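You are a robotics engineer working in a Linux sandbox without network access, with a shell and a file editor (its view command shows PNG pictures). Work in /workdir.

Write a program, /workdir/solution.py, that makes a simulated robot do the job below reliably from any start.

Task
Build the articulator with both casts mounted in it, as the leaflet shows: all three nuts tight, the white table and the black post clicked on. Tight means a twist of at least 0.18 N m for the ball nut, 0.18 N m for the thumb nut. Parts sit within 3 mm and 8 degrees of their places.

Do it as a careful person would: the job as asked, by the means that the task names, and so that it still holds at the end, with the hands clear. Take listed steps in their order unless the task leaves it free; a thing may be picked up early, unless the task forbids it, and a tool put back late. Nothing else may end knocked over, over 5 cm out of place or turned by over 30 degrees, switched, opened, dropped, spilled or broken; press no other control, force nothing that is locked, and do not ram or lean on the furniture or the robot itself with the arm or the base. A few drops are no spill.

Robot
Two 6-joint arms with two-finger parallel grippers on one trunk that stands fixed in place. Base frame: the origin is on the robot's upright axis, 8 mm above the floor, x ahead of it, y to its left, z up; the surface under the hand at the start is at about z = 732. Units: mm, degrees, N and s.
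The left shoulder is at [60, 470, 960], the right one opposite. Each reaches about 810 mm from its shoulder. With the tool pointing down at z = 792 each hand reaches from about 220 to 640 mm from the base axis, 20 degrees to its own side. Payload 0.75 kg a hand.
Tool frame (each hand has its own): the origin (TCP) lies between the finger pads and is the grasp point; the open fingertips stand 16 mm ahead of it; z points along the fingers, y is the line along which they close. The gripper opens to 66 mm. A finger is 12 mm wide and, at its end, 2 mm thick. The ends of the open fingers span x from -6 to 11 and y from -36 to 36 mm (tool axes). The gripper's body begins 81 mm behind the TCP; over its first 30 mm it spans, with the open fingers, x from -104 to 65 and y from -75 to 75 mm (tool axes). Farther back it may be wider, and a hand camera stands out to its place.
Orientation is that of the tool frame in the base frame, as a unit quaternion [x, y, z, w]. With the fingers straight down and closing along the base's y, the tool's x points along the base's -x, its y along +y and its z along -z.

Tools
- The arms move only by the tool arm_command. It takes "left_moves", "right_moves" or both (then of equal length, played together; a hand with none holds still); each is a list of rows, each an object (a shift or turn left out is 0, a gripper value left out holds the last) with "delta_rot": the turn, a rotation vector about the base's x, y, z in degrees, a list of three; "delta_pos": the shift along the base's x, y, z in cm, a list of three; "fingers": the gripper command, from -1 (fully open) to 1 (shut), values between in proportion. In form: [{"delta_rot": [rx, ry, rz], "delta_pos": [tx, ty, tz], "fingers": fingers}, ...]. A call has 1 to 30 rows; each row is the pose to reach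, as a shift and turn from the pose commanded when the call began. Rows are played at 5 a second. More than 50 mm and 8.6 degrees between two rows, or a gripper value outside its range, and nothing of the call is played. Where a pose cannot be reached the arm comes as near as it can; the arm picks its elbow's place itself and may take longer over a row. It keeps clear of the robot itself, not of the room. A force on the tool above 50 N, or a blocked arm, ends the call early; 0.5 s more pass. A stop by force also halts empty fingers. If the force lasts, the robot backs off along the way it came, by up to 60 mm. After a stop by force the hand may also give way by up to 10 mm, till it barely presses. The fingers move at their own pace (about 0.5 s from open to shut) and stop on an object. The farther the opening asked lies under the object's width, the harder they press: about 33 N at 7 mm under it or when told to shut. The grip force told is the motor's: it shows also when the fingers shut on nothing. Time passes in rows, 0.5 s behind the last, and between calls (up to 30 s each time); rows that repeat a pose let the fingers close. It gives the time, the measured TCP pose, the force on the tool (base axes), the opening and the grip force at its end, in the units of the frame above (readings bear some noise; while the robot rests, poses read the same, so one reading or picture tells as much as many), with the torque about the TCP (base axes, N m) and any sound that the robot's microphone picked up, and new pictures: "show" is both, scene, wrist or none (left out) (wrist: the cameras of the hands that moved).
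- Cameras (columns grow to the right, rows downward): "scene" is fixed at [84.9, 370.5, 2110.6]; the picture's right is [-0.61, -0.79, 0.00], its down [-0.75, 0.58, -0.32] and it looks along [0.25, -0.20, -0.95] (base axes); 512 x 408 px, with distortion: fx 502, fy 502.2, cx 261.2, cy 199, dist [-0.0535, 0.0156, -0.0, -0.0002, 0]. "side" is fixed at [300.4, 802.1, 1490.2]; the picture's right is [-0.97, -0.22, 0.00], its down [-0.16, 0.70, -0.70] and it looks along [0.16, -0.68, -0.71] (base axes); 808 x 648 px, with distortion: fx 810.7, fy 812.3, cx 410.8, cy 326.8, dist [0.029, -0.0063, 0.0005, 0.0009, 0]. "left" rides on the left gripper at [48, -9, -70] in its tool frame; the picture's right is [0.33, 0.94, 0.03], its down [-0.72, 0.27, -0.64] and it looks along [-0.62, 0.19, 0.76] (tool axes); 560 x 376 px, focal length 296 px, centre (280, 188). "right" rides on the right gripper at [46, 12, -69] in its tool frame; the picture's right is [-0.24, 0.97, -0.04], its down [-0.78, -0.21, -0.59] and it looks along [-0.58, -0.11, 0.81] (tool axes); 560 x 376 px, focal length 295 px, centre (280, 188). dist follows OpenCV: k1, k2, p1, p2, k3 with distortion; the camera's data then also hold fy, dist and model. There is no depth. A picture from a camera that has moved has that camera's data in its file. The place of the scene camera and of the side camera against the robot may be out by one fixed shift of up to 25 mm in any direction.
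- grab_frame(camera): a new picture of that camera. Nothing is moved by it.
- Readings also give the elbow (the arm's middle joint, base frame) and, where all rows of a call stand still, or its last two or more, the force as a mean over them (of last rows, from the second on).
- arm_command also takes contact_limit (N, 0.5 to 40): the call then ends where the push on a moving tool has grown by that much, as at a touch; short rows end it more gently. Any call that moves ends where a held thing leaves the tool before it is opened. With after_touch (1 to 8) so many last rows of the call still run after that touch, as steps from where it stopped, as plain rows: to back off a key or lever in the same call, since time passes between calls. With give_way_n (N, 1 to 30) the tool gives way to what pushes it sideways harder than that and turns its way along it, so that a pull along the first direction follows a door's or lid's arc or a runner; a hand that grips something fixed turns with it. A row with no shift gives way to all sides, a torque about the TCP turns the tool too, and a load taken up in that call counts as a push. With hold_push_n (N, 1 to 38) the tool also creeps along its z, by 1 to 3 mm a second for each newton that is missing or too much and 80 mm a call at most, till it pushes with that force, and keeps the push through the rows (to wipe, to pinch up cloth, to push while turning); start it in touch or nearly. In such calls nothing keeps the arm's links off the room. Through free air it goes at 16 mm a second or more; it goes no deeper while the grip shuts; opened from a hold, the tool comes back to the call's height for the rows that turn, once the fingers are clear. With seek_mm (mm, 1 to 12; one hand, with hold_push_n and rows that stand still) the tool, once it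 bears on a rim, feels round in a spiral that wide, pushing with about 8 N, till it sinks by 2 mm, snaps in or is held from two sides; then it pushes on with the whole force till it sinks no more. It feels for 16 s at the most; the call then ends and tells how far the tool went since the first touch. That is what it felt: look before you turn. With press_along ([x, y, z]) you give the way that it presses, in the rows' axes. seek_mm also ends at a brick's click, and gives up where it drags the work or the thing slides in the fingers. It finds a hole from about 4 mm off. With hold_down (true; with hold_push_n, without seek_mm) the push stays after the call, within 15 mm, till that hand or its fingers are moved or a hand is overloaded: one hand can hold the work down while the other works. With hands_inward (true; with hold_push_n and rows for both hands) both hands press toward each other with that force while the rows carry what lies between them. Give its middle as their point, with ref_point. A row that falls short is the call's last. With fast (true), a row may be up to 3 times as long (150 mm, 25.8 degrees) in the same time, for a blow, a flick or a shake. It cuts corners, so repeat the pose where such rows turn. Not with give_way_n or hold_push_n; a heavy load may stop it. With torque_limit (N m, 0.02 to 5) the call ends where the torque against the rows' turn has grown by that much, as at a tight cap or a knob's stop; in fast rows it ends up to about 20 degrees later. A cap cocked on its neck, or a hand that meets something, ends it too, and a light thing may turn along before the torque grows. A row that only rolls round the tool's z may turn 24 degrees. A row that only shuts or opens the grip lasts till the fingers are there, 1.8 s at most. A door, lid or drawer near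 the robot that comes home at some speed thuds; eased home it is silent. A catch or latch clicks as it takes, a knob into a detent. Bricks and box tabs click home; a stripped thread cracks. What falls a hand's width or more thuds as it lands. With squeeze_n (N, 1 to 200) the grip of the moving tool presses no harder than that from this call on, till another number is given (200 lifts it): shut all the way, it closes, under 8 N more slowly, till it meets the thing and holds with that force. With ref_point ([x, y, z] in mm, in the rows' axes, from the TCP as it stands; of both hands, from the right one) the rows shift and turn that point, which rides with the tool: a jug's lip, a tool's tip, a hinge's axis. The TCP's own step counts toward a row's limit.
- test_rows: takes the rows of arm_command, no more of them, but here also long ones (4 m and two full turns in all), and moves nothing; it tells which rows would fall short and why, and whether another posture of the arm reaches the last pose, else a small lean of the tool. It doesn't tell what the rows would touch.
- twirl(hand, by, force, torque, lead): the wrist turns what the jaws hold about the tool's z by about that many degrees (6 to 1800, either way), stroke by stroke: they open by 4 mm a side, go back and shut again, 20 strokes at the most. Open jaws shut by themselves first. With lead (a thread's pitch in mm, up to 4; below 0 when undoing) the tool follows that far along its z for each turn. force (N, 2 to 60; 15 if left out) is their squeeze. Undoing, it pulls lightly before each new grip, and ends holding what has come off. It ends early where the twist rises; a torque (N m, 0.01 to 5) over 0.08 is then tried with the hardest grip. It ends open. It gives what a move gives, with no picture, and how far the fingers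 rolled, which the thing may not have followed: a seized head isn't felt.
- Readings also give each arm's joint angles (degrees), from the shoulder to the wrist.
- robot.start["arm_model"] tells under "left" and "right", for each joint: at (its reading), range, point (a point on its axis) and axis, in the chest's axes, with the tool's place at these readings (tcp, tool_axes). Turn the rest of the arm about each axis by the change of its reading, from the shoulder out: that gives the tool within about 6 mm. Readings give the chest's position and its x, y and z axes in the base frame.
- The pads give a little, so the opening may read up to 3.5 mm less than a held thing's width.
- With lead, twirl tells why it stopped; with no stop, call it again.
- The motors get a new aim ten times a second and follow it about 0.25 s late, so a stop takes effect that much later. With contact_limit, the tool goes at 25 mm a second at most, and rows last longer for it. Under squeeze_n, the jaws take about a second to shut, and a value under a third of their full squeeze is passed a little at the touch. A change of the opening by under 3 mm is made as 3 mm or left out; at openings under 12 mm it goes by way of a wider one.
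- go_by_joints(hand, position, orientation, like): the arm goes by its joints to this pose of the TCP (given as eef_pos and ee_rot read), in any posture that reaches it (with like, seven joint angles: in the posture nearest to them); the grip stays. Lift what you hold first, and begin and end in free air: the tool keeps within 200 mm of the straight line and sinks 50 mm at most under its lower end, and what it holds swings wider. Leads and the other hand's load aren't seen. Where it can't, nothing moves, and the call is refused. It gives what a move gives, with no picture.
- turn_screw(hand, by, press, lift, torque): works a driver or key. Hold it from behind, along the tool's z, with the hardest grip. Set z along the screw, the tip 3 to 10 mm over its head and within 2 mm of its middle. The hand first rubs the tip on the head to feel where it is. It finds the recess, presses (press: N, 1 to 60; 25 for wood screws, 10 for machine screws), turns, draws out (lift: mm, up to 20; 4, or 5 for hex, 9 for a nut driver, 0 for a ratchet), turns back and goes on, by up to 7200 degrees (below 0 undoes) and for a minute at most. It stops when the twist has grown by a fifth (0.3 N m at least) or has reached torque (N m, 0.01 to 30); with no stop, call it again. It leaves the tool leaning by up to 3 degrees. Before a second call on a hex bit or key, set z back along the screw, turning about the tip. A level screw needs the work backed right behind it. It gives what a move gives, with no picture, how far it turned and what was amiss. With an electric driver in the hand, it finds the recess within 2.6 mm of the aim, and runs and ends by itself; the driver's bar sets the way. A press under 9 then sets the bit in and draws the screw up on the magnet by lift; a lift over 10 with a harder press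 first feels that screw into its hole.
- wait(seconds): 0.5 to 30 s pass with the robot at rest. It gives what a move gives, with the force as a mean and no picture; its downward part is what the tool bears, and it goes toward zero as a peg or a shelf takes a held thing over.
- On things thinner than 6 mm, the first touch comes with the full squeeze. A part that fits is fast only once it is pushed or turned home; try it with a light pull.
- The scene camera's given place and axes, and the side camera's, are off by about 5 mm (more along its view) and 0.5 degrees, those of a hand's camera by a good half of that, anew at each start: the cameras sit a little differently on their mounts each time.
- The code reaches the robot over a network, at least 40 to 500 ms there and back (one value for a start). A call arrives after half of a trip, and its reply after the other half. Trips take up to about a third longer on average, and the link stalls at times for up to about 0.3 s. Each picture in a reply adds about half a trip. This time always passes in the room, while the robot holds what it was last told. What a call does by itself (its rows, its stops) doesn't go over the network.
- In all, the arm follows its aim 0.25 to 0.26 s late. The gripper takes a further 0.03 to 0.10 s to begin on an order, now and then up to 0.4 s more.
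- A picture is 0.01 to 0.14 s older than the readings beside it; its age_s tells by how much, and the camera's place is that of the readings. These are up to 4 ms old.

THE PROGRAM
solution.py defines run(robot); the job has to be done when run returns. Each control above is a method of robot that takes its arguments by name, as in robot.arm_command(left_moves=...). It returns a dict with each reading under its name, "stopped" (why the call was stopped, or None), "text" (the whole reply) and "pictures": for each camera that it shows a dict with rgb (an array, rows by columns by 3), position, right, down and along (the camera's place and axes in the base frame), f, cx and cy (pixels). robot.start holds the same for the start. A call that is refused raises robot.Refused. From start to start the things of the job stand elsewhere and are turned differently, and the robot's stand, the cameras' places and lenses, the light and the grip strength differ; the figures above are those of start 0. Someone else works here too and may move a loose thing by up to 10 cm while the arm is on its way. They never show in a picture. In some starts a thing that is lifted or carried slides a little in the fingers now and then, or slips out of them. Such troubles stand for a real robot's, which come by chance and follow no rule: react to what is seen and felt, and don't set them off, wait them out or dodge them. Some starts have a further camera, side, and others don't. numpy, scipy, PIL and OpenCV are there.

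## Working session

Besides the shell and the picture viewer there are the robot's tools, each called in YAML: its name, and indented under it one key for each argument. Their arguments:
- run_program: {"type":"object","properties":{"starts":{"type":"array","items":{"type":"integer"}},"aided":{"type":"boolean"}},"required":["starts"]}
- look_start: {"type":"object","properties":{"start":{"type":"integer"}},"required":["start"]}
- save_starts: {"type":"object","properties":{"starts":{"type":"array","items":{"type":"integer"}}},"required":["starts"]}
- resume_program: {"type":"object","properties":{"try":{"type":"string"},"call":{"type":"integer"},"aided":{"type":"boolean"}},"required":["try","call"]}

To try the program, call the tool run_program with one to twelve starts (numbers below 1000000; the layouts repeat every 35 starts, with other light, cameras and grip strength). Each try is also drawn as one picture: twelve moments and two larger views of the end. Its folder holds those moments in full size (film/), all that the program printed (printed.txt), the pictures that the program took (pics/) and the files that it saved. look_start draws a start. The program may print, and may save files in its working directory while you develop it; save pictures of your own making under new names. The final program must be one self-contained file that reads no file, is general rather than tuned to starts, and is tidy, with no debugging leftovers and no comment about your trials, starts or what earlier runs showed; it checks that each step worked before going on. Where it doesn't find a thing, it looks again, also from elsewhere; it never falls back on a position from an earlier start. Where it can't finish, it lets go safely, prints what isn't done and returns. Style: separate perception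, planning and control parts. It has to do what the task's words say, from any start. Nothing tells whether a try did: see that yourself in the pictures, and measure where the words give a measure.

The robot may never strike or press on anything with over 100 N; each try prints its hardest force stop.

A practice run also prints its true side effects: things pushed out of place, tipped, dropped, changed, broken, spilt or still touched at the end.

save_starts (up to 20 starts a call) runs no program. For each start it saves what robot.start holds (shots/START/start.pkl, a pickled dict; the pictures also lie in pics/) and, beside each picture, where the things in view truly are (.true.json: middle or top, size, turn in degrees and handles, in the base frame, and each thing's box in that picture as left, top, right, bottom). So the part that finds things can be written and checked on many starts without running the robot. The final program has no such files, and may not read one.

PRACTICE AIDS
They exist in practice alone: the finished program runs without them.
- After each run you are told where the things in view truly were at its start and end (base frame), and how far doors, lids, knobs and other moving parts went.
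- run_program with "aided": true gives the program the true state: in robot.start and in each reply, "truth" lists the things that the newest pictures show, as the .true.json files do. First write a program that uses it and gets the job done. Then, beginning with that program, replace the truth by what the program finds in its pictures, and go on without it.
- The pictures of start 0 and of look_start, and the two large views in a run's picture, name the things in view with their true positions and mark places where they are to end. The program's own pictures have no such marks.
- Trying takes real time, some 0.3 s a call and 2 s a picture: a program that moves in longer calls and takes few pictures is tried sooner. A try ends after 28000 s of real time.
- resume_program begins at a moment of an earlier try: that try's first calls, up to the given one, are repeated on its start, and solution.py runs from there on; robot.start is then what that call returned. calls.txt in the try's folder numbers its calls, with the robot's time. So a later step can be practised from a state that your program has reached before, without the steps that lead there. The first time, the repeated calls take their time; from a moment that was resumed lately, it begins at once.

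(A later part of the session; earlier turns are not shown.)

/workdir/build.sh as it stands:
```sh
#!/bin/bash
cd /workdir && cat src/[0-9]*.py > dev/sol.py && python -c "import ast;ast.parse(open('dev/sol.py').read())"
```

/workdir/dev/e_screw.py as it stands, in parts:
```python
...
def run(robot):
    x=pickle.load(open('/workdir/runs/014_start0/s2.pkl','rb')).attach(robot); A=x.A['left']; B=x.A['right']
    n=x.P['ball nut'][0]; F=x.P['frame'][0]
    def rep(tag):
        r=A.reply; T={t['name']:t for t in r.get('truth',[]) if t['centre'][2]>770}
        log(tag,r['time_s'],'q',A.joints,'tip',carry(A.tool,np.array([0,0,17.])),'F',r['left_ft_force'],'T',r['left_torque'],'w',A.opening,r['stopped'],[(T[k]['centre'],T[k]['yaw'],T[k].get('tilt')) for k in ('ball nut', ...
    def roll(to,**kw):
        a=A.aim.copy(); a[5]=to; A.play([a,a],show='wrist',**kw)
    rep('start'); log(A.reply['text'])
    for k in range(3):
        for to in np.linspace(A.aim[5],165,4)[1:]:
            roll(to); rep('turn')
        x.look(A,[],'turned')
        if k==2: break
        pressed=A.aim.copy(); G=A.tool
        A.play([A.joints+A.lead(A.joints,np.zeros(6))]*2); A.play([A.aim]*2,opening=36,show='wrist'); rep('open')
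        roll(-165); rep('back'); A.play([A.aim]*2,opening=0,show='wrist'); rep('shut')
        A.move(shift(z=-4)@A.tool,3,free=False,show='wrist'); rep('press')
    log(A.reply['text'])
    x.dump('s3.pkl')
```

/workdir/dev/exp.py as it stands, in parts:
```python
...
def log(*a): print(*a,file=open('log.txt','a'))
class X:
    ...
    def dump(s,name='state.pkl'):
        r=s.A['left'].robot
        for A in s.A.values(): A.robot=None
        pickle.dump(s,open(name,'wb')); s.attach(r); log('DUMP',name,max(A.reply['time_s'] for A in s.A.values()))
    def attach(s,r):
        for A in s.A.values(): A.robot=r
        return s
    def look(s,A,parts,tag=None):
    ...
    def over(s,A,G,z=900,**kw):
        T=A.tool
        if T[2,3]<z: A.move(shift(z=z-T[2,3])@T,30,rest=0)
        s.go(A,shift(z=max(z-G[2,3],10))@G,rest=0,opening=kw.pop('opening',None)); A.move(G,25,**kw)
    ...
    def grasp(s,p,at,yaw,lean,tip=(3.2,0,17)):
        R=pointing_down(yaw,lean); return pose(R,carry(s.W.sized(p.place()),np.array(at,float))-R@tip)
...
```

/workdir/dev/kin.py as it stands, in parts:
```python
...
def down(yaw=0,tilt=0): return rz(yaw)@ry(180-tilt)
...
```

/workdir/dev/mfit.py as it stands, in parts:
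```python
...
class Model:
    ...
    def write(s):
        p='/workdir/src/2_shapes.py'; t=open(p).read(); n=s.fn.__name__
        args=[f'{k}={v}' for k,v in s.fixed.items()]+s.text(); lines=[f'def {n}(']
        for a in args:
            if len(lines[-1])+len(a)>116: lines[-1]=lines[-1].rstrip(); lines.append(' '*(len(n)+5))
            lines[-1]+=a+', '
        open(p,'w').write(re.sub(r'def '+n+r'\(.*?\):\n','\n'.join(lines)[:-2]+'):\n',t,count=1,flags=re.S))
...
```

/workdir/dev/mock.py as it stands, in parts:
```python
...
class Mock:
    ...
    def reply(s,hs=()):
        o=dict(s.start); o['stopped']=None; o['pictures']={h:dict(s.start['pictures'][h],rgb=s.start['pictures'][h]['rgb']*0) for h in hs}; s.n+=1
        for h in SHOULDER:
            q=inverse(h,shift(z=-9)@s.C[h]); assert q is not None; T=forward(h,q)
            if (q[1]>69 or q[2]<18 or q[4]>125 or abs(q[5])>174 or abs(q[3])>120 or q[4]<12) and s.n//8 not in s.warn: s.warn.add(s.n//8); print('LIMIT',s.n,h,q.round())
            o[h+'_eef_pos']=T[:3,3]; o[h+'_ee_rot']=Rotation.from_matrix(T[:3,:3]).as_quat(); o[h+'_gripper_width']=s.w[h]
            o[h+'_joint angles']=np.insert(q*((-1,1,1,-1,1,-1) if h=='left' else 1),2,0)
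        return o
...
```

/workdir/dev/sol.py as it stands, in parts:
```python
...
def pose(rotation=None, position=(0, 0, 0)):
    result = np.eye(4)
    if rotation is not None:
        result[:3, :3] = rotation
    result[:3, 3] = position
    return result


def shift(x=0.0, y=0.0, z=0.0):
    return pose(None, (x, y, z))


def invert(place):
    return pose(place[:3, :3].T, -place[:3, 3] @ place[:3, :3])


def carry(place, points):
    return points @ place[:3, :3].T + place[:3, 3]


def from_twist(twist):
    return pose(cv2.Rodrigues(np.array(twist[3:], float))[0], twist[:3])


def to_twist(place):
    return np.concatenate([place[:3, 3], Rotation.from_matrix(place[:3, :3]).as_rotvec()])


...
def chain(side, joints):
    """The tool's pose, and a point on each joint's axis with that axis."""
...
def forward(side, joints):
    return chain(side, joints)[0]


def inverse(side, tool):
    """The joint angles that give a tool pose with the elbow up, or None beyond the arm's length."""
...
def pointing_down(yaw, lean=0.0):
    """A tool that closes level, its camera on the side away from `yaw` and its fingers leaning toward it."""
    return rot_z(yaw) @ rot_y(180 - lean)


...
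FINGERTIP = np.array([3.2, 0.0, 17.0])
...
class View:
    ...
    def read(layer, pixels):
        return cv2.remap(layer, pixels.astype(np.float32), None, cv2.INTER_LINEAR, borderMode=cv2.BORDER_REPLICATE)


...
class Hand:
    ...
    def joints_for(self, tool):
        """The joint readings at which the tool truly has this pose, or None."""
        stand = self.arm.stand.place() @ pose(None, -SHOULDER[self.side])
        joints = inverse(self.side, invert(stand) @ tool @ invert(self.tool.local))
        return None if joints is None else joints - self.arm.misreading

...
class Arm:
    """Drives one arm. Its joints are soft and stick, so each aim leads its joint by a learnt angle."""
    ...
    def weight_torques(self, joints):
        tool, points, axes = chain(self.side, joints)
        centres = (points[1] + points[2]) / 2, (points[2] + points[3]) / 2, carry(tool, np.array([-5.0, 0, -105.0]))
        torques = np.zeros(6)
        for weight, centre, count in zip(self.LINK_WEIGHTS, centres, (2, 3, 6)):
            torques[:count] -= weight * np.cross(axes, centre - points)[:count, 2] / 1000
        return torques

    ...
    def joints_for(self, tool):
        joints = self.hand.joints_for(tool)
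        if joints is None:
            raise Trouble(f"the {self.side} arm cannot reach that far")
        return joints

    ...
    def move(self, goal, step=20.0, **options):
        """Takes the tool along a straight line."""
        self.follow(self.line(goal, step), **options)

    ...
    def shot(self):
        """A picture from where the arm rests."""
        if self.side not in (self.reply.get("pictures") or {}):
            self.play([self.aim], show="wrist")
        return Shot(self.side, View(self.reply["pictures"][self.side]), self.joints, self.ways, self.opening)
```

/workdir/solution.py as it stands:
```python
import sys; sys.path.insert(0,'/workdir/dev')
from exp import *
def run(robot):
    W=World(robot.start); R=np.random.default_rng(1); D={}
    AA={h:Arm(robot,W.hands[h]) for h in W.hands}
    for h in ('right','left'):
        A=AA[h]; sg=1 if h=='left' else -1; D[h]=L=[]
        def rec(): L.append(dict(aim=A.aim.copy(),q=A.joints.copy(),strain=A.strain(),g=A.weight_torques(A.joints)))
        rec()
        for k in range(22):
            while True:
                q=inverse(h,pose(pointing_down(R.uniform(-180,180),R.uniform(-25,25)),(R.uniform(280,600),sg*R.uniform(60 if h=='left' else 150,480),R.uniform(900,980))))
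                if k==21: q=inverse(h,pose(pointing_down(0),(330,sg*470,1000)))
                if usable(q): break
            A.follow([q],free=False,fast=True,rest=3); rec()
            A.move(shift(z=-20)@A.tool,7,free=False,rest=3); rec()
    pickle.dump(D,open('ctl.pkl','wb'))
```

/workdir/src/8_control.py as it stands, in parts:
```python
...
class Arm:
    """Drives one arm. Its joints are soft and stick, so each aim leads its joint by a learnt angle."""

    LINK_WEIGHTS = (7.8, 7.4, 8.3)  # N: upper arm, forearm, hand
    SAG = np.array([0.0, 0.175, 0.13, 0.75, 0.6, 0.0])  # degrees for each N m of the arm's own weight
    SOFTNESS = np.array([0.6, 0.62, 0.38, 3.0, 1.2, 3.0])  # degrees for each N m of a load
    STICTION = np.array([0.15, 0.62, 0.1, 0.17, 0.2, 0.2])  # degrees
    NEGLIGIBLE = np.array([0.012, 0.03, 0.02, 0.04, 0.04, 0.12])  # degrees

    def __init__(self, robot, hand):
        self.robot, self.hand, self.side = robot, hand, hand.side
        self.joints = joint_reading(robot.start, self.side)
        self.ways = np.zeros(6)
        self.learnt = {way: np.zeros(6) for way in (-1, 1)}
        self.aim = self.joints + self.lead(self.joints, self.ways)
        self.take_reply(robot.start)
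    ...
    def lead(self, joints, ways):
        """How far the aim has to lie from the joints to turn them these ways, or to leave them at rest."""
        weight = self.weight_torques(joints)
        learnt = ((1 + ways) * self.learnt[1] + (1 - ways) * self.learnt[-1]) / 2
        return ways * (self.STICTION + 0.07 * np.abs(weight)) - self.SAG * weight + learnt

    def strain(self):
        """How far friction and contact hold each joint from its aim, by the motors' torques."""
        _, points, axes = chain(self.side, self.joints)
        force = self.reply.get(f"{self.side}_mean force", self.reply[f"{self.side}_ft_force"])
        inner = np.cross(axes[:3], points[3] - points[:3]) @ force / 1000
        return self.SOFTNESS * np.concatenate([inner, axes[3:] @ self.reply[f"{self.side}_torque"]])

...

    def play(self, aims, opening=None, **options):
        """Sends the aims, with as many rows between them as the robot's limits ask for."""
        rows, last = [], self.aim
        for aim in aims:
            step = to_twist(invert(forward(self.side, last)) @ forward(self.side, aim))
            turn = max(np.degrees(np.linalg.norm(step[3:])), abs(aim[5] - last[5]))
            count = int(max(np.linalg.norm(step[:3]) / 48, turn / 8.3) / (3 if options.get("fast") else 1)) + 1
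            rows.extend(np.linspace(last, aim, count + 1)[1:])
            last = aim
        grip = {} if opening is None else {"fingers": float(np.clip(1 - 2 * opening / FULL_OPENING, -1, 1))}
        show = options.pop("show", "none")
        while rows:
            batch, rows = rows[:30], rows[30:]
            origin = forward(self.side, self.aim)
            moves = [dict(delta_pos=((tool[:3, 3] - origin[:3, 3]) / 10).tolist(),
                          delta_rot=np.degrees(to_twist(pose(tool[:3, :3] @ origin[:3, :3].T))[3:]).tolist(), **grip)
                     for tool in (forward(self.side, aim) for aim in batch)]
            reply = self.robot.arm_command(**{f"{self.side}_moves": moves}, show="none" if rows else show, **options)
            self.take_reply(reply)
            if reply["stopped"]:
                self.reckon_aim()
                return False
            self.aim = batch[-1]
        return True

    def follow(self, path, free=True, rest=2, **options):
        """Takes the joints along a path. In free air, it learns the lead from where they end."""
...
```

```bash
cd /workdir; python - <<'E'
s=open('src/8_control.py').read()
a=s.index("    def play(self"); b=s.index("        grip = {} if")
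s=s[:a]+'''    def rows_between(self, first, last, speed):
        step = to_twist(invert(forward(self.side, first)) @ forward(self.side, last))
        turn = max(np.degrees(np.linalg.norm(step[3:])), abs(last[5] - first[5]))
        count = int(max(np.linalg.norm(step[:3]) / 49, turn / 8.5) / speed) + 1
        if count == 1:
            return [last]
        aims = np.linspace(first, last, count + 1 + count // 8)
        return [row for pair in zip(aims, aims[1:]) for row in self.rows_between(*pair, speed)]

    def play(self, aims, opening=None, **options):
        """Sends the aims, with as many rows between them as the robot's limits ask for."""
        speed = 2.5 if options.get("fast") else 1
        rows = [row for pair in zip([self.aim, *aims], aims) for row in self.rows_between(*pair, speed)]
'''+s[b:]
open('src/8_control.py','w').write(s)
E
./build.sh; cat dev/mock.py; cd dev; OPENBLAS_NUM_THREADS=1 python mock.py 3 | tail
```

```text
# kinematic stand-in for crash checks
import sys,os,runpy,copy
from common import start
from sol import *
import sol
class Mock:
    class Refused(Exception): pass
    def __init__(s,i):
        s.start=start(i); s.q={h:joint_reading(s.start,h) for h in SHOULDER}; s.C={h:shift(z=9)@forward(h,s.q[h]) for h in SHOULDER}; s.w={h:66. for h in SHOULDER}; s.n=s.rows=0; s.warn=set()
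    def reply(s,hs=()):
        o=dict(s.start); o['stopped']=None; o['pictures']={h:dict(s.start['pictures'][h],rgb=s.start['pictures'][h]['rgb']*0) for h in hs}; s.n+=1
        for h in SHOULDER:
            q=inverse(h,shift(z=-9)@s.C[h]); assert q is not None; T=forward(h,q)
            if (q[1]>69 or q[2]<18 or q[4]>125 or abs(q[5])>174 or abs(q[3])>120 or q[4]<12) and s.n//8 not in s.warn: s.warn.add(s.n//8); print('LIMIT',s.n,h,q.round())
            o[h+'_eef_pos']=T[:3,3]; o[h+'_ee_rot']=Rotation.from_matrix(T[:3,:3]).as_quat(); o[h+'_gripper_width']=s.w[h]
            o[h+'_joint angles']=np.insert(q*((-1,1,1,-1,1,-1) if h=='left' else 1),2,0)
        return o
    def arm_command(s,show='none',**kw):
        hs=[h for h in SHOULDER if h+'_moves' in kw]
        for h in hs:
            r=kw[h+'_moves'][-1]; C=s.C[h]; s.rows+=len(kw[h+'_moves'])
            s.C[h]=pose(Rotation.from_rotvec(r.get('delta_rot',[0,0,0]),degrees=True).as_matrix()@C[:3,:3],C[:3,3]+10*np.array(r.get('delta_pos',[0,0,0])))
            if 'fingers' in r: s.w[h]=max(33*(1-r['fingers']),15)
        return s.reply(hs if show!='none' else ())
    def twirl(s,**kw): return s.reply()
    def wait(s,**kw): return s.reply()
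if __name__=='__main__':
    os.makedirs('/tmp/mock',exist_ok=True); os.chdir('/tmp/mock'); os.system('rm -f /tmp/mock/*'); m=Mock(int(sys.argv[1]))
    import exp
    at=exp.X.attach
    def attach(x,r):
        for h,A in x.A.items(): m.C[h]=forward(h,A.aim)
        return at(x,r)
    exp.X.attach=attach
    runpy.run_path('/workdir/solution.py')['run'](m); print('ok',m.n,m.rows)
ok 88 730
```

```bash
cd /workdir; python - <<'E'
s=open('dev/mock.py').read()
s=s.replace("""            r=kw[h+'_moves'][-1]; C""","""            M=[dict()]+kw[h+'_moves']; k=3 if kw.get('fast') else 1; assert len(M)<=31
            for a,b in zip(M,M[1:]):
                Rr=[Rotation.from_rotvec(r.get('delta_rot',[0,0,0]),degrees=True) for r in (a,b)]
                assert np.degrees((Rr[0].inv()*Rr[1]).magnitude())<8.6*k and np.linalg.norm(np.subtract(a.get('delta_pos',0),b.get('delta_pos',0)))<5*k
            r=kw[h+'_moves'][-1]; C""")
open('dev/mock.py','w').write(s)
E
cd dev; for i in 0 1 3; do OPENBLAS_NUM_THREADS=1 python mock.py $i | tail -3; done
```

```text
ok 88 733
ok 88 730
ok 88 730
```

run_program:
  starts: [0,1,3]
  aided: true

```text
start 0: the program ran to its end; ended at 217 s after 88 calls; force stops 0; side effects: none; picture: runs/018_start0/film.png
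truly, at the start (base frame, mm): articulator frame middle [446.0, 88.0, 782.0], turned -96.0 degrees; column middle [417.0, 413.0, 765.0], turned -156.0 degrees; column middle [331.0, 430.0, 765.0], turned -33.0 degrees; cross bar middle [581.0, 294.0, 753.0], turned 71.0 degrees; black mounting plate middle [574.0, -53.0, 740.0], turned -112.0 degrees; yellow mounted cast middle [635.0, -157.0, 751.0], turned -31.0 degrees; wax bite middle [536.0, -166.0, 752.0], turned -98.0 degrees; blue mounted cast middle [371.0, -95.0, 754.0], turned 174.0 degrees; red mounting plate middle [589.0, 48.0, 747.0], turned -54.0 degrees; upper arm middle [484.0, 305.0, 758.0], turned -104.0 degrees; incisal pin middle [397.0, 198.0, 797.0], turned -70.0 degrees; ball nut middle [337.0, 75.0, 746.0], turned 117.0 degrees; ball nut middle [286.0, 73.0, 746.0], turned -61.0 degrees; pin table middle [290.0, 163.0, 739.0], turned 175.0 degrees; thumb nut middle [450.0, -74.0, 740.0], turned 59.0 degrees; prop post middle [542.0, 405.0, 739.0], turned 141.0 degrees
truly, at the end (base frame, mm): articulator frame middle [446.0, 88.0, 782.0], turned -96.0 degrees; column middle [417.0, 413.0, 765.0], turned -156.0 degrees; column middle [331.0, 430.0, 765.0], turned -33.0 degrees; cross bar middle [581.0, 294.0, 753.0], turned 71.0 degrees; black mounting plate middle [574.0, -53.0, 740.0], turned -112.0 degrees; yellow mounted cast middle [635.0, -157.0, 751.0], turned -31.0 degrees; wax bite middle [536.0, -166.0, 752.0], turned -98.0 degrees; blue mounted cast middle [371.0, -95.0, 754.0], turned 174.0 degrees; red mounting plate middle [589.0, 48.0, 747.0], turned -54.0 degrees; upper arm middle [484.0, 305.0, 758.0], turned -104.0 degrees; incisal pin middle [397.0, 198.0, 797.0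], turned -70.0 degrees; ball nut middle [337.0, 75.0, 746.0], turned 117.0 degrees; ball nut middle [286.0, 73.0, 746.0], turned -61.0 degrees; pin table middle [290.0, 163.0, 739.0], turned 175.0 degrees; thumb nut middle [450.0, -74.0, 740.0], turned 59.0 degrees; prop post middle [542.0, 405.0, 739.0], turned 141.0 degrees

start 1: the program ran to its end; ended at 228 s after 88 calls; force stops 0; side effects: none; picture: runs/018_start1/film.png
truly, at the start (base frame, mm): articulator frame middle [367.0, -30.0, 779.0], turned 100.0 degrees; column middle [542.0, 260.0, 763.0], turned -34.0 degrees; column middle [373.0, 332.0, 763.0], turned 28.0 degrees; cross bar middle [624.0, 126.0, 752.0], turned -108.0 degrees; black mounting plate middle [327.0, -159.0, 739.0], turned -138.0 degrees; yellow mounted cast middle [537.0, -10.0, 749.0], turned -7.0 degrees; wax bite middle [326.0, -252.0, 751.0], turned -113.0 degrees; blue mounted cast middle [370.0, -408.0, 752.0], turned 148.0 degrees; red mounting plate middle [457.0, -162.0, 745.0], turned -162.0 degrees; upper arm middle [517.0, 168.0, 757.0], turned -19.0 degrees; incisal pin middle [394.0, 109.0, 793.0], turned -95.0 degrees; ball nut middle [681.0, 228.0, 744.0], turned 68.0 degrees; ball nut middle [439.0, 300.0, 744.0], turned 114.0 degrees; pin table middle [413.0, 190.0, 747.0], turned 178.0 degrees; thumb nut middle [606.0, -100.0, 738.0], turned 1.0 degrees; prop post middle [591.0, -48.0, 738.0], turned -12.0 degrees
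truly, at the end (base frame, mm): articulator frame middle [367.0, -30.0, 779.0], turned 100.0 degrees; column middle [542.0, 260.0, 763.0], turned -34.0 degrees; column middle [373.0, 332.0, 763.0], turned 28.0 degrees; cross bar middle [624.0, 126.0, 752.0], turned -108.0 degrees; black mounting plate middle [327.0, -159.0, 739.0], turned -138.0 degrees; yellow mounted cast middle [537.0, -10.0, 749.0], turned -7.0 degrees; wax bite middle [326.0, -252.0, 751.0], turned -113.0 degrees; blue mounted cast middle [370.0, -408.0, 752.0], turned 148.0 degrees; red mounting plate middle [457.0, -162.0, 745.0], turned -162.0 degrees; upper arm middle [517.0, 168.0, 757.0], turned -19.0 degrees; incisal pin middle [394.0, 109.0, 793.0], turned -95.0 degrees; ball nut middle [681.0, 228.0, 744.0], turned 68.0 degrees; ball nut middle [439.0, 300.0, 744.0], turned 114.0 degrees; pin table middle [413.0, 190.0, 747.0], turned 178.0 degrees; thumb nut middle [606.0, -100.0, 738.0], turned 1.0 degrees; prop post middle [591.0, -48.0, 738.0], turned -12.0 degrees

start 3: the program ran to its end; ended at 204 s after 88 calls; force stops 0; side effects: none; picture: runs/018_start3/film.png
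truly, at the start (base frame, mm): articulator frame middle [450.0, -4.0, 797.0], turned -114.0 degrees; column middle [324.0, 23.0, 780.0], turned -101.0 degrees; column middle [357.0, 70.0, 780.0], turned 108.0 degrees; cross bar middle [537.0, 147.0, 766.0], turned 64.0 degrees; black mounting plate middle [307.0, -175.0, 754.0], turned -152.0 degrees; yellow mounted cast middle [268.0, -315.0, 765.0], turned 121.0 degrees; wax bite middle [359.0, -285.0, 767.0], turned -130.0 degrees; blue mounted cast middle [449.0, -346.0, 768.0], turned 20.0 degrees; red mounting plate middle [255.0, -35.0, 760.0], turned 131.0 degrees; upper arm middle [453.0, 188.0, 772.0], turned -115.0 degrees; incisal pin middle [287.0, 125.0, 812.0], turned -100.0 degrees; ball nut middle [326.0, 329.0, 759.0], turned -129.0 degrees; ball nut middle [631.0, 241.0, 759.0], turned 111.0 degrees; pin table middle [426.0, 316.0, 753.0], turned 6.0 degrees; thumb nut middle [356.0, -116.0, 753.0], turned 79.0 degrees; prop post middle [564.0, 129.0, 753.0], turned 159.0 degrees
truly, at the end (base frame, mm): articulator frame middle [450.0, -4.0, 797.0], turned -114.0 degrees; column middle [324.0, 23.0, 780.0], turned -101.0 degrees; column middle [357.0, 70.0, 780.0], turned 108.0 degrees; cross bar middle [537.0, 147.0, 766.0], turned 64.0 degrees; black mounting plate middle [307.0, -175.0, 754.0], turned -152.0 degrees; yellow mounted cast middle [268.0, -315.0, 765.0], turned 121.0 degrees; wax bite middle [359.0, -285.0, 767.0], turned -130.0 degrees; blue mounted cast middle [449.0, -346.0, 768.0], turned 20.0 degrees; red mounting plate middle [255.0, -35.0, 760.0], turned 131.0 degrees; upper arm middle [453.0, 188.0, 772.0], turned -115.0 degrees; incisal pin middle [287.0, 125.0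, 812.0], turned -100.0 degrees; ball nut middle [326.0, 329.0, 759.0], turned -129.0 degrees; ball nut middle [631.0, 241.0, 759.0], turned 111.0 degrees; pin table middle [426.0, 316.0, 753.0], turned 6.0 degrees; thumb nut middle [356.0, -116.0, 753.0], turned 79.0 degrees; prop post middle [564.0, 129.0, 753.0], turned 159.0 degrees
```

```bash
cd /workdir/dev; cat > ctl.py <<'E'
from sol import *
import pickle
from scipy.optimize import least_squares
np.set_printoptions(precision=2,suppress=True,linewidth=200)
for st in (0,1,3):
  D=pickle.load(open(f'../runs/018_start{st}/ctl.pkl','rb'))
  for h,L in D.items():
    aim,q,sn,g=(np.array([l[k] for l in L]) for k in ('aim','q','strain','g'))
    w=np.zeros_like(q)
    for i in range(1,len(q)): w[i]=np.where(abs(q[i]-q[i-1])>.15,np.sign(q[i]-q[i-1]),0)
    def true(p): return np.array([inverse(h,shift(*p[:3])@forward(h,a)@from_twist(np.r_[0,0,0,np.radians(p[3:6])])) for a in aim])
    def res(p): return (q-p[6:12]*g-p[12:18]*sn-true(p))[1:]
    r=least_squares(lambda p:np.r_[(res(p)/[.1,.15,.2,.2,.2,.2]).ravel(),p[6:12],(p[12:18]-1)],np.r_[np.zeros(12),np.ones(6)]); p=r.x
    C=forward(h,true(p)[0]); M=forward(h,q[0])
    print(st,h,'err',p[:6],'sag',p[7:11],'soft',p[12:18]*Arm.SOFTNESS,'rms',res(p).std(0))
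    print('     cmd0: z',np.degrees(C[:2,2]),'pos-meas',C[:3,3]-M[:3,3],'q0-aim0',q[0]-true(p)[0],'/g',((q[0]-true(p)[0])/g[0])[1:3])
    lag=(true(p)-q+p[6:12]*g); o=[]
    for j in range(6):
        m=w[:,j]!=0; X=np.c_[w[m,j],w[m,j]*abs(g[m,j])]; c=np.linalg.lstsq(X,lag[m,j],rcond=1e-3)[0]; o.append(np.r_[c,(lag[m,j]-X@c).std(),(lag[m,j]-X@c).mean()])
    print('     fric',*o)
E
python ctl.py 2>&1 | grep -v Warn
```

```text
  print('     cmd0: z',np.degrees(C[:2,2]),'pos-meas',C[:3,3]-M[:3,3],'q0-aim0',q[0]-true(p)[0],'/g',((q[0]-true(p)[0])/g[0])[1:3])
0 right err [-0.07  0.39 -2.89  0.32  0.21 -0.07] sag [0.14 0.1  0.93 0.04] soft [0.35 0.59 0.27 1.55 0.66 3.23] rms [0.22 0.29 0.52 0.16 0.33 0.27]
     cmd0: z [0.2  0.62] pos-meas [-0.57 -0.74 10.4 ] q0-aim0 [-0.01  1.01  0.36 -0.02  0.    0.05] /g [0.14 0.1 ]
     fric [0.12 0.   0.25 0.01] [ 0.59  0.06  0.28 -0.2 ] [-0.26  0.19  0.51 -0.01] [0.05 0.33 0.16 0.05] [ 0.26 -0.75  0.33 -0.02] [ 0.17  0.    0.24 -0.01]
0 left err [-1.04  1.03 -1.98 -0.27  0.34 -0.14] sag [ 0.18  0.02  0.66 -1.08] soft [0.32 0.63 0.31 1.18 0.7  4.99] rms [0.22 0.3  0.47 0.2  0.24 0.29]
     cmd0: z [ 0.25 -0.18] pos-meas [-1.53  1.51  5.88] q0-aim0 [-0.02  0.9   0.04 -0.02 -0.04  0.12] /g [0.18 0.01]
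     fric [ 0.12  0.    0.24 -0.02] [ 0.65  0.06  0.29 -0.24] [ 0.81 -0.14  0.46 -0.02] [ 0.14 -0.53  0.19 -0.07] [ 0.14  0.32  0.25 -0.06] [ 0.21  0.    0.28 -0.06]
1 right err [-0.33 -0.63 -2.84  0.27  0.21  0.05] sag [0.14 0.11 0.51 0.4 ] soft [0.32 0.58 0.34 1.8  1.03 1.5 ] rms [0.13 0.17 0.18 0.14 0.11 0.23]
     cmd0: z [0.28 0.32] pos-meas [-0.07 -0.44  9.02] q0-aim0 [ 0.02  1.08  0.08  0.02  0.16 -0.03] /g [0.16 0.02]
     fric [ 0.11  0.    0.11 -0.02] [ 0.51  0.05  0.15 -0.15] [ 0.05  0.11  0.17 -0.01] [ 0.07  0.27  0.13 -0.03] [ 0.17  0.36  0.13 -0.02] [ 0.18  0.    0.16 -0.02]
1 left err [-0.14  0.02 -1.98 -0.2   0.22 -0.02] sag [0.14 0.13 0.43 0.69] soft [0.56 0.62 0.32 2.12 0.65 2.75] rms [0.11 0.16 0.23 0.15 0.19 0.23]
     cmd0: z [ 0.29 -0.35] pos-meas [ 0.31 -0.39  7.69] q0-aim0 [-0.01  0.82  0.36  0.02  0.03  0.01] /g [0.14 0.1 ]
     fric [ 0.12  0.    0.11 -0.02] [ 0.95  0.    0.19 -0.19] [ 0.2   0.05  0.26 -0.01] [ 0.2  -0.38  0.13 -0.02] [0.13 0.2  0.18 0.03] [ 0.18  0.    0.19 -0.05]
3 right err [-0.14 -0.27 -1.74  0.26  0.17  0.01] sag [0.15 0.11 0.67 0.34] soft [0.61 0.61 0.3  1.38 0.81 2.08] rms [0.11 0.16 0.2  0.15 0.18 0.27]
     cmd0: z [0.23 0.41] pos-meas [-0.32 -0.79  9.56] q0-aim0 [ 0.01  1.01  0.33  0.01 -0.04  0.  ] /g [0.15 0.09]
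     fric [ 0.16  0.    0.1  -0.04] [ 0.66  0.05  0.18 -0.2 ] [ 0.89 -0.15  0.2  -0.01] [ 0.04  0.27  0.16 -0.01] [ 0.14  0.39  0.18 -0.01] [ 0.16  0.    0.24 -0.01]
3 left err [-0.02 -0.15 -2.52 -0.21  0.21  0.02] sag [0.12 0.16 0.82 0.23] soft [0.44 0.57 0.36 1.61 0.91 1.28] rms [0.15 0.19 0.25 0.13 0.19 0.29]
     cmd0: z [ 0.19 -0.26] pos-meas [ 1.02 -0.95  6.42] q0-aim0 [ 0.03  0.68  0.35 -0.04  0.11  0.01] /g [0.12 0.1 ]
     fric [0.19 0.   0.07 0.02] [ 0.84 -0.01  0.18 -0.15] [-0.    0.14  0.24 -0.  ] [ 0.13 -0.2   0.13 -0.02] [ 0.23 -0.31  0.19  0.02] [ 0.22  0.    0.22 -0.03]
```

```bash
cd /workdir; python - <<'E'
s=open('src/8_control.py').read()
s=s.replace("np.array([0.0, 0.175, 0.13, 0.75, 0.6, 0.0])","np.array([0.0, 0.145, 0.105, 0.65, 0.35, 0.0])").replace("np.array([0.6, 0.62, 0.38, 3.0, 1.2, 3.0])","np.array([0.6, 0.6, 0.4, 2.7, 1.3, 3.0])")
s=s.replace("""np.array([0.15, 0.62, 0.1, 0.17, 0.2, 0.2])  # degrees
""","""np.array([0.15, 0.6, 0.18, 0.14, 0.18, 0.19])  # degrees
    LIFT = np.array([0.0, -0.2, 0.0, 0.0, 0.0, 0.0])  # degrees: the shoulder rubs harder on its way up
""").replace("0.07 * np.abs(weight)) - self.SAG * weight + learnt","0.06 * np.abs(weight)) - self.SAG * weight + self.LIFT + learnt")
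s=s.replace("""    def strain(self):""",'''    def thrust(self, joints, force, point):
        """The lead with which the joints push a point that rides with the tool straight down."""
        tool, points, axes = chain(self.side, joints)
        levers = -np.cross(axes, carry(tool, point) - points)[:, 2] / 1000
        return self.lead(joints, np.array([0, 1, 1, 0, 0, 0]) * min(1.0, force / 3)) + self.SOFTNESS * force * levers

    def strain(self):''')
open('src/8_control.py','w').write(s)
E
./build.sh; cat >> dev/exp.py <<'E'
def extra(r): return r['text'].split('chest axes')[-1].split('\n',1)[-1].replace('\n',' | ')[:300] if r['text'].split('chest axes')[-1].strip().count('\n') else ''
def safe(f):
    def g(robot):
        try: f(robot)
        except Exception:
            import traceback; log(traceback.format_exc()[-900:]); print('CRASH')
    return g
E
cat > solution.py <<'E'
import sys; sys.path.insert(0,'/workdir/dev')
from exp import *
@safe
def run(robot):
    x=pickle.load(open('/workdir/runs/014_start0/s2.pkl','rb')).attach(robot); A=x.A['left']; B=x.A['right']
    A.aim=inverse('left',shift(z=-2.2)@forward('left',A.aim)@from_twist(np.radians([0,0,0,-.22,.27,0]))); A.learnt={w:np.zeros(6) for w in (-1,1)}
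    n=x.P['ball nut'][0]; F=x.P['frame'][0]; tip=np.array([0,0,17.])
    def rep(tag):
        r=A.reply; T={t['name']:t for t in r.get('truth',[]) if t['centre'][2]>770}
        log(tag,r['time_s'],'q',A.joints,'tip',carry(A.tool,tip),'F',r['left_ft_force'],'T',r['left_torque'],'w',A.opening,r['stopped'],[(T[k]['centre'],T[k]['yaw'],T[k].get('tilt')) for k in ('ball nut','articulator frame') if k in T],extra(r))
    rep('start')
    for k in range(6):
        q=A.joints.copy()
        for to in np.linspace(q[5],165,4)[1:]:
            q[5]=to; a=q+A.thrust(q,2,tip); A.play([a,a],show='wrist',fast=True); rep('turn')
            if abs(A.reply['left_torque'][2])>.15: break
        x.look(A,[],'turned'); x.dump(f't{k}.pkl')
        if abs(A.reply['left_torque'][2])>.15: break
        q=A.joints.copy(); G=A.tool
        A.play([q+A.lead(q,np.zeros(6))]*2); A.play([A.aim]*2,opening=36); rep('open')
        q[5]=-165; A.follow([q],fast=True); rep('back'); A.play([A.aim]*2,opening=0,show='wrist'); rep('shut')
E
cd dev; OPENBLAS_NUM_THREADS=1 python mock.py 0 | tail -3
```

```text
ok 42 273
```

resume_program:
  try: "014_start0"
  call: 83
  aided: true

```text
start 0: the program ran to its end; ended at 264 s after 31 calls; force stops 0; side effects: arti ball is still touched; arti bar is still touched; picture: runs/019_start0/film.png
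truly, at the start (base frame, mm): articulator frame middle [446.0, 88.0, 782.0], turned -96.0 degrees; column middle [417.0, 413.0, 765.0], turned -156.0 degrees; column middle [331.0, 430.0, 765.0], turned -33.0 degrees; cross bar middle [581.0, 294.0, 753.0], turned 71.0 degrees; black mounting plate middle [574.0, -53.0, 740.0], turned -112.0 degrees; yellow mounted cast middle [635.0, -157.0, 751.0], turned -31.0 degrees; wax bite middle [536.0, -166.0, 752.0], turned -98.0 degrees; blue mounted cast middle [371.0, -95.0, 754.0], turned 174.0 degrees; red mounting plate middle [589.0, 48.0, 747.0], turned -54.0 degrees; upper arm middle [484.0, 305.0, 758.0], turned -104.0 degrees; incisal pin middle [397.0, 198.0, 797.0], turned -70.0 degrees; ball nut middle [337.0, 75.0, 746.0], turned 117.0 degrees; ball nut middle [286.0, 73.0, 746.0], turned -61.0 degrees; pin table middle [290.0, 163.0, 739.0], turned 175.0 degrees; thumb nut middle [450.0, -74.0, 740.0], turned 59.0 degrees; prop post middle [542.0, 405.0, 739.0], turned 141.0 degrees
truly, at the end (base frame, mm): articulator frame middle [425.0, 127.0, 784.0], turned -124.0 degrees; column middle [441.0, 51.0, 781.0], turned 171.0 degrees; column middle [501.0, 139.0, 781.0], turned -76.0 degrees; cross bar middle [472.0, 94.0, 819.0], turned 56.0 degrees; black mounting plate middle [574.0, -53.0, 740.0], turned -112.0 degrees; yellow mounted cast middle [635.0, -157.0, 751.0], turned -31.0 degrees; wax bite middle [536.0, -166.0, 752.0], turned -98.0 degrees; blue mounted cast middle [371.0, -95.0, 754.0], turned 174.0 degrees; red mounting plate middle [589.0, 48.0, 747.0], turned -54.0 degrees; upper arm middle [484.0, 305.0, 758.0], turned -104.0 degrees; incisal pin middle [394.0, 214.0, 797.0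], turned -70.0 degrees; ball nut middle [503.0, 138.0, 839.0], turned 57.0 degrees; ball nut middle [286.0, 73.0, 746.0], turned -61.0 degrees; pin table middle [290.0, 163.0, 739.0], turned 175.0 degrees; thumb nut middle [450.0, -74.0, 740.0], turned 59.0 degrees; prop post middle [542.0, 405.0, 739.0], turned 141.0 degrees
```

```bash
cd /workdir; ./lg 330 | sed 's/\.0,/,/g; s/  */ /g'
```

```text
start 192.7 q [-37. 46.8 57. -0.3 73.2 -0.3] tip [508.1 136.5 833.5] F [-12.7, 10.3, 4.8] T [0.16, 0.34, -0.01] w 23.6 None [([509, 136, 844.0], 102, 0), ([447, 89, 783.0], -96, 0)] 
turn 194.4 q [-36.9 46.8 57.2 -0.4 72.8 54.6] tip [509. 136.1 833.3] F [6.7, -4.2, 12.1] T [-0.03, 0.08, 0.02] w 23.6 None [([509, 136, 844.0], 47, 0), ([447, 89, 782.0], -97, 0)] 
turn 196.2 q [-37. 46.8 57.2 -0.4 73. 109.5] tip [508.2 136.3 833.4] F [1.2, -1.3, 5.3] T [-0.15, -0.11, 0.01] w 23.6 None [([509, 136, 844.0], -9, 0), ([447, 89, 782.0], -97, 0)] 
turn 197.9 q [-37. 46.8 57.3 -0.3 72.9 164.3] tip [508.1 136.7 832.8] F [11.9, -9.3, 10.4] T [-0.05, 0.33, 0.06] w 23.6 None [([509, 136, 844.0], -64, 0), ([447, 89, 782.0], -96, 0)] 
 look 31 turned 
DUMP t0.pkl 197.9
open 201.2 q [-37. 46.7 57.3 -0.3 72.9 164.4] tip [508.1 136.7 833.1] F [4.5, -3, -0.6] T [-0.08, -0.16, -0.01] w 35.5 None [([509, 136, 844.0], -64, 0), ([447, 89, 782.0], -96, 0)] 
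back 206.0 q [ -37. 46.7 57.6 -0.2 72.8 -165.1] tip [507.8 137.6 831.9] F [-11, 8, -0.5] T [-0.11, -0.06, -0.01] w 35.5 None [([509, 136, 844.0], -64, 0), ([447, 89, 782.0], -96, 0)] 
shut 207.4 q [ -37. 46.7 57.6 -0.2 72.8 -165.1] tip [507.9 137.6 832. ] F [-12.1, 9.4, -0.1] T [-0.11, -0.23, -0.02] w 23.8 None [([509, 136, 844.0], -64, 0), ([447, 89, 782.0], -96, 0)] 
turn 209.8 q [-36.9 46.8 57.6 -0.3 72.7 -55.7] tip [508.3 137.6 831.4] F [6, -4.7, 6.2] T [-0.08, 0.1, 0.0] w 23.6 None [([508, 136, 843.0], -174, 0), ([446, 89, 782.0], -96, 0)] 
turn 212.1 q [-37. 46.8 57.7 -0.5 72.7 54.6] tip [506.9 136.7 831. ] F [-6.5, 5.1, 3.5] T [-0.3, -0.07, 0.06] w 23.6 None [([508, 137, 843.0], 76, 0), ([446, 89, 782.0], -96, 0)] 
turn 214.6 q [-37. 46.8 57.7 -0.5 72.9 164.6] tip [506.1 137.4 830.4] F [10.3, -7.1, 12.4] T [0.06, 0.36, 0.01] w 23.6 None [([507, 137, 842.0], -34, 0), ([446, 89, 782.0], -96, 0)] 
 look 32 turned 
DUMP t1.pkl 214.6
open 217.6 q [-37. 46.8 57.6 -0.5 73.1 164.7] tip [505.8 137.6 831. ] F [-3.2, 2.3, 0.1] T [0.21, 0.2, -0.04] w 35.6 None [([507, 137, 842.0], -34, 0), ([446, 90, 782.0], -96, 0)] 
back 222.4 q [ -37. 46.8 58.2 -0.4 72.7 -164.9] tip [504.9 138.7 828.1] F [-0.2, 0.2, -0.7] T [-0.21, -0.16, -0.01] w 35.6 None [([507, 137, 842.0], -34, 0), ([446, 90, 782.0], -96, 0)] 
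shut 223.8 q [ -37. 46.8 58.3 -0.4 72.6 -165.1] tip [505.1 139. 828. ] F [11.9, -8.7, 4.5] T [0.28, 0.26, -0.07] w 23.8 None [([507, 137, 842.0], -34, 0), ([446, 89, 782.0], -95, 0)] 
turn 226.1 q [-36.9 46.7 58.5 -0.4 72.1 -55.6] tip [505.8 138.6 827.4] F [12.9, -8.6, 11.7] T [0.05, 0.22, 0.0] w 23.8 None [([505, 137, 842.0], -144, 0), ([445, 89, 782.0], -95, 0)] 
turn 228.5 q [-37.1 46.8 58.4 -0.5 72.8 54.8] tip [503.2 138.5 826.9] F [-10.6, 6.4, 3.6] T [-0.32, -0.41, 0.05] w 23.8 None [([504, 139, 842.0], 106, 0), ([444, 90, 783.0], -94, 0)] 
turn 230.8 q [-36.9 46.9 58.3 -0.4 72.8 164.4] tip [504.3 139.9 826.4] F [0, -1.6, 3.7] T [-0.08, 0.11, 0.0] w 23.8 None [([506, 139, 841.0], -4, 0), ([445, 91, 783.0], -95, 0)] 
 look 33 turned 
DUMP t2.pkl 230.8
open 234.0 q [-36.9 46.9 58.7 -0.4 72.7 164.6] tip [503.5 141. 824.7] F [9, -7.6, -0.7] T [0.18, 0.2, -0.04] w 35.6 None [([506, 139, 841.0], -4, 0), ([445, 91, 782.0], -95, 0)] 
back 238.8 q [ -37. 46.9 58.5 -0.4 72.7 -165.1] tip [503.3 139.3 825.9] F [-5.8, 5.2, -2.5] T [-0.19, -0.18, 0.01] w 35.6 None [([506, 139, 841.0], -4, 0), ([445, 91, 782.0], -95, 0)] 
shut 240.2 q [ -37. 46.9 58.5 -0.3 72.7 -165.1] tip [503.5 139.6 825.9] F [-6.5, 5.4, 0.0] T [-0.13, -0.29, -0.02] w 23.8 None [([505, 138, 841.0], -4, 0), ([444, 90, 782.0], -95, 0)] 
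turn 242.5 q [-37. 46.9 58.5 -0.6 72.7 -55.3] tip [503. 139.4 825.3] F [-7.9, 4.7, 4.7] T [-0.32, -0.36, 0.05] w 23.8 None [([503, 138, 841.0], -114, 1), ([443, 88, 783.0], -93, 1)] 
turn 244.9 q [-37.1 46.9 58.7 -0.5 72.7 54.7] tip [502.1 138.8 824.8] F [-4.6, 2.3, 3.8] T [-0.22, -0.28, 0.06] w 23.6 None [([503, 139, 841.0], 136, 1), ([442, 90, 783.0], -95, 0)] 
turn 247.2 q [-37. 47. 58.6 -0.5 72.8 164.5] tip [502.4 139.8 824.3] F [1, -0.4, 4.6] T [-0.01, 0.11, 0.01] w 23.6 None [([504, 139, 840.0], 26, 1), ([442, 91, 783.0], -95, 1)] 
 look 34 turned 
DUMP t3.pkl 247.2
open 250.5 q [-37. 47. 58.5 -0.5 73. 164.5] tip [502.3 139.9 824.7] F [-2.5, 2, 0.4] T [0.08, 0.1, 0.03] w 35.6 None [([502, 139, 840.0], 26, 0), ([441, 91, 782.0], -95, 0)] 
back 255.3 q [ -37. 46.7 59.1 -0.5 72.7 -164.6] tip [501.4 141.5 823.9] F [10.4, -6.7, 6.2] T [0.12, 0.33, -0.13] w 35.6 None [([505, 139, 840.0], 26, 1), ([443, 91, 784.0], -95, 1)] 
shut 256.7 q [ -37. 46.6 59.4 -0.5 72.3 -164.9] tip [501.3 140.9 823.9] F [10.6, -8.4, 5.7] T [0.22, 0.24, -0.07] w 23.8 None [([504, 137, 840.0], 26, 1), ([443, 89, 783.0], -95, 1)] 
turn 259.1 q [-37. 46.5 59.6 -0.6 71.8 -55.5] tip [502. 139.9 823.1] F [10.3, -8.9, 9.9] T [-0.08, 0.08, 0.09] w 23.8 None [([499, 138, 840.0], -84, 0), ([440, 87, 783.0], -93, 0)] 
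turn 261.4 q [-37.3 46.4 59.8 -1. 71.8 54.5] tip [498.7 137.3 823.1] F [-1.4, -2, 7.4] T [-0.11, -0.25, 0.13] w 23.8 None [([499, 140, 840.0], 166, 0), ([425, 116, 783.0], -116, 0)] 
turn 263.8 q [-37.1 46.4 59.8 -0.8 72.3 163.8] tip [499. 140.4 823.3] F [-1, 1.2, 7.8] T [-0.3, 0.23, 0.23] w 23.8 None [([503, 138, 839.0], 57, 2), ([425, 127, 784.0], -124, 2)] 
 look 35 turned 
DUMP t4.pkl 263.8
```

```bash
cd /workdir; cat > solution.py <<'E'
import sys; sys.path.insert(0,'/workdir/dev')
from exp import *
@safe
def run(robot):
    x=pickle.load(open('/workdir/runs/019_start0/t2.pkl','rb')).attach(robot); A=x.A['left']; B=x.A['right']
    n=x.P['ball nut'][0]; F=x.P['frame'][0]; tip=np.array([0,0,17.]); tot=825
    def rep(tag):
        r=A.reply; T={t['name']:t for t in r.get('truth',[]) if t['centre'][2]>770} if r.get('pictures') else {}
        log(tag,round(tot),'q',A.joints,'tip',carry(A.tool,tip),'F',np.round(r['left_ft_force']),'T',r['left_torque'],'w',A.opening,r['stopped'] or '',*[(*T[k]['centre'],T[k]['yaw'],T[k].get('tilt')) for k in ('ball nut','articulator frame') if k in T],extra(r))
    c=np.array([505.,139.,0]); tw=lambda:A.reply['left_torque'][2]
    for k in range(7):
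        q=A.joints.copy(); A.play([q+A.lead(q,np.zeros(6))]*2,opening=36)
        c[2]=834.5-tot/360; q=A.joints_for(pose(pointing_down(0),c+(0,0,17))); q[5]=-165; A.follow([q],fast=True); A.play([A.aim]*2,opening=0,show='wrist'); rep('shut'); x.dump(f't{k}.pkl')
        q=A.joints.copy(); f=3
        if tot>1800:
            for f in (10,20): A.play([q+A.thrust(q,f,tip)]*3,show='wrist'); rep('press')
        for to in np.linspace(q[5],165,2 if f==3 else 14)[1:]:
            tot+=to-q[5]; q[5]=to; a=q+A.thrust(q,f,tip); A.play([a,a],fast=True,show='wrist' if tw()>.07 else 'none')
            if tw()>.07 or to==165: rep('turn')
            if tw()>.27: A.shot(); rep('end'); x.dump('e.pkl'); return
E
grep -n "230.8" runs/019_start0/calls.txt; cd dev; OPENBLAS_NUM_THREADS=1 python mock.py 0 | tail -3
```

```text
100:100 230.8 s arm_command
ok 84 407
```

resume_program:
  try: "019_start0"
  call: 100
  aided: true

```text
start 0: the program ran to its end; ended at 284 s after 21 calls; force stops 1, the hardest at 50 N; side effects: arti ball is still touched; arti bar is still touched; picture: runs/020_start0/film.png
truly, at the start (base frame, mm): articulator frame middle [446.0, 88.0, 782.0], turned -96.0 degrees; column middle [417.0, 413.0, 765.0], turned -156.0 degrees; column middle [331.0, 430.0, 765.0], turned -33.0 degrees; cross bar middle [581.0, 294.0, 753.0], turned 71.0 degrees; black mounting plate middle [574.0, -53.0, 740.0], turned -112.0 degrees; yellow mounted cast middle [635.0, -157.0, 751.0], turned -31.0 degrees; wax bite middle [536.0, -166.0, 752.0], turned -98.0 degrees; blue mounted cast middle [371.0, -95.0, 754.0], turned 174.0 degrees; red mounting plate middle [589.0, 48.0, 747.0], turned -54.0 degrees; upper arm middle [484.0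, 305.0, 758.0], turned -104.0 degrees; incisal pin middle [397.0, 198.0, 797.0], turned -70.0 degrees; ball nut middle [337.0, 75.0, 746.0], turned 117.0 degrees; ball nut middle [286.0, 73.0, 746.0], turned -61.0 degrees; pin table middle [290.0, 163.0, 739.0], turned 175.0 degrees; thumb nut middle [450.0, -74.0, 740.0], turned 59.0 degrees; prop post middle [542.0, 405.0, 739.0], turned 141.0 degrees
truly, at the end (base frame, mm): articulator frame middle [426.0, 164.0, 783.0], turned -148.0 degrees; column middle [410.0, 89.0, 781.0], turned 149.0 degrees; column middle [501.0, 145.0, 781.0], turned -101.0 degrees; cross bar middle [456.0, 117.0, 819.0], turned 32.0 degrees; black mounting plate middle [574.0, -53.0, 740.0], turned -112.0 degrees; yellow mounted cast middle [635.0, -157.0, 751.0], turned -31.0 degrees; wax bite middle [536.0, -166.0, 752.0], turned -98.0 degrees; blue mounted cast middle [371.0, -95.0, 754.0], turned 174.0 degrees; red mounting plate middle [589.0, 48.0, 747.0], turned -54.0 degrees; upper arm middle [484.0, 305.0, 758.0], turned -104.0 degrees; incisal pin middle [389.0, 257.0, 797.0], turned -67.0 degrees; ball nut middle [502.0, 144.0, 838.0], turned -5.0 degrees; ball nut middle [286.0, 73.0, 746.0], turned -61.0 degrees; pin table middle [290.0, 163.0, 739.0], turned 175.0 degrees; thumb nut middle [450.0, -74.0, 740.0], turned 59.0 degrees; prop post middle [542.0, 405.0, 739.0], turned 141.0 degrees
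```

```bash
cd /workdir; echo "cat \$(ls -d /workdir/runs/* | tail -1)/log.txt | sed 's/\.0,/,/g; s/  */ /g' | cut -c1-\${1:-220}" > lg; ./lg 330
```

```text
shut 825 q [ -36.7 46.8 56.9 -1. 74.3 -164.9] tip [505.8 139.1 834.4] F [ 4. -2. 0.] T [-0.08, -0.12, -0.07] w 23.6 (506, 139, 841, -4, 0) (445, 91, 782, -95, 0) 
DUMP t0.pkl 238.4
turn 1155 q [-36.6 46.9 57.1 -0.9 74.1 164.8] tip [506.2 140.1 832.7] F [-2. 2. 12.] T [-0.06, -0.23, 0.07] w 23.6 
shut 1155 q [ -36.9 47. 57.9 -0.7 73.6 -165.3] tip [503.2 140.3 827.4] F [ 4. -2. 1.] T [-0.14, -0.23, -0.01] w 23.8 (505, 138, 840, 26, 0) (444, 90, 782, -95, 0) 
DUMP t1.pkl 250.5
turn 1485 q [-36.9 47. 58.1 -0.8 73.6 164.5] tip [501.9 140.9 826. ] F [-1. 0. 8.] T [-0.28, 0.14, 0.05] w 23.8 
shut 1485 q [ -36.7 46.9 57.6 -1. 73.3 -164.9] tip [505.6 139. 829.6] F [ 4. -4. -0.] T [-0.07, -0.23, -0.01] w 23.2 (503, 142, 839, 57, 0) (430, 116, 783, -114, 0) 
DUMP t2.pkl 262.7
turn 1815 q [-36.8 46.8 58. -1. 72.9 164.4] tip [505.3 138.9 828.4] F [-5. 4. 8.] T [-0.22, -0.09, 0.06] w 23.2 
shut 1815 q [ -37. 47.3 57.4 -0.8 73.5 -165.1] tip [504.5 137.8 827.5] F [ 1. -0. 0.] T [-0.03, -0.06, -0.03] w 22.9 (501, 141, 838, 94, 0) (428, 116, 782, -115, 0) 
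DUMP t3.pkl 274.8
press 1815 q [ -37. 47.3 57.6 -0.8 73.1 -165.1] tip [504.8 137.8 826.5] F [ 5. -5. 29.] T [0.09, 0.19, -0.06] w 22.9 (501, 141, 838, 94, 0) (428, 116, 782, -115, 0) 
press 1815 q [ -37. 47.4 57.6 -0.7 73.1 -165.1] tip [505.1 138.2 825.9] F [12. -9. 48.] T [0.17, 0.01, 0.01] w 22.9 (501, 142, 838, 94, 0) (428, 116, 783, -115, 0) 
turn 1866 q [ -37.1 47.5 58. -1.7 73.7 -115.6] tip [498.2 136.9 822.2] F [-5. 2. 43.] T [0.13, -0.02, 0.13] w 22.0 stops so far: 1, the hardest at 50 N
turn 1891 q [-37. 47.8 57.5 -2.2 75. -90. ] tip [495.1 138.1 821.9] F [-16. 9. 41.] T [0.02, -0.03, 0.17] w 21.8 (500, 143, 838, 26, 1) (422, 136, 783, -128, 1) stops so far: 1, the hardest at 50 N
turn 1917 q [-36.9 49.3 57.2 -2.4 75.5 -65.1] tip [492.2 141. 809.6] F [-8. 4. 33.] T [0.06, -0.31, 0.37] w 20.9 (502, 144, 838, -5, 1) (426, 164, 783, -148, 1) stops so far: 1, the hardest at 50 N
end 1917 q [-36.9 49.3 57.2 -2.4 75.5 -65.1] tip [492.2 141. 809.6] F [-8. 4. 33.] T [0.06, -0.31, 0.37] w 20.9 (502, 144, 838, -5, 1) (426, 164, 783, -148, 1) stops so far: 1, the hardest at 50 N
DUMP e.pkl 284.0
```

```bash
cd /workdir; cat > solution.py <<'E'
import sys; sys.path.insert(0,'/workdir/dev')
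from exp import *
@safe
def run(robot):
    x=pickle.load(open('/workdir/runs/014_start0/s2.pkl','rb')).attach(robot); A=x.A['left']; B=x.A['right']
    for a,e in ((A,(-.22,.27)),(B,(.28,.19))):
        a.aim=inverse(a.side,shift(z=-2.4)@forward(a.side,a.aim)@from_twist(np.radians([0,0,0,*e,0]))); a.learnt={w:np.zeros(6) for w in (-1,1)}
    n=x.P['ball nut'][0]; F=x.P['frame'][0]; tip=np.array([0,0,17.]); np.set_printoptions(precision=2)
    A.play([A.joints+A.lead(A.joints,np.zeros(6))]*2)
    for yaw,lean in ((200,-32),(237,-25)):
        g=lambda:x.grasp(F,(0,-36,13.3),yaw,lean)
        x.over(B,shift(z=30)@g(),830,opening=0,show='wrist'); x.look(B,[F],'help'); B.move(shift(z=-2)@g(),6,free=False); q=B.joints.copy(); log('q',q,'tip',carry(B.tool,FINGERTIP))
        for f in (1,3,5,8,11):
            B.play([q+B.thrust(q,f,FINGERTIP)]*4,show='wrist' if f==11 else 'none')
            log(f,'off',B.aim-B.joints+B.SAG*B.weight_torques(B.joints),'tau',-B.strain()/B.SOFTNESS,'dq',B.joints-q,'tip',carry(B.tool,FINGERTIP),B.reply['right_mean force'])
        tool,P,ax=chain('right',q); log('levers',-np.cross(ax,carry(tool,FINGERTIP)-P)[:,2]); x.true(B,F); x.look(B,[F],'pressed')
        if yaw==200: B.play([q+B.thrust(q,0,FINGERTIP)]*2); B.move(shift(z=30)@g(),10)
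    x.dump('h.pkl')
E
cd dev; OPENBLAS_NUM_THREADS=1 python mock.py 0 | tail -3; tail -3 /tmp/mock/log.txt
```

```text
CRASH
ok 6 62
                                                                                                                                           ~~~~~~~^^^^^^^^^^^^^^^^^^^^
KeyError: 'right_mean force'
```

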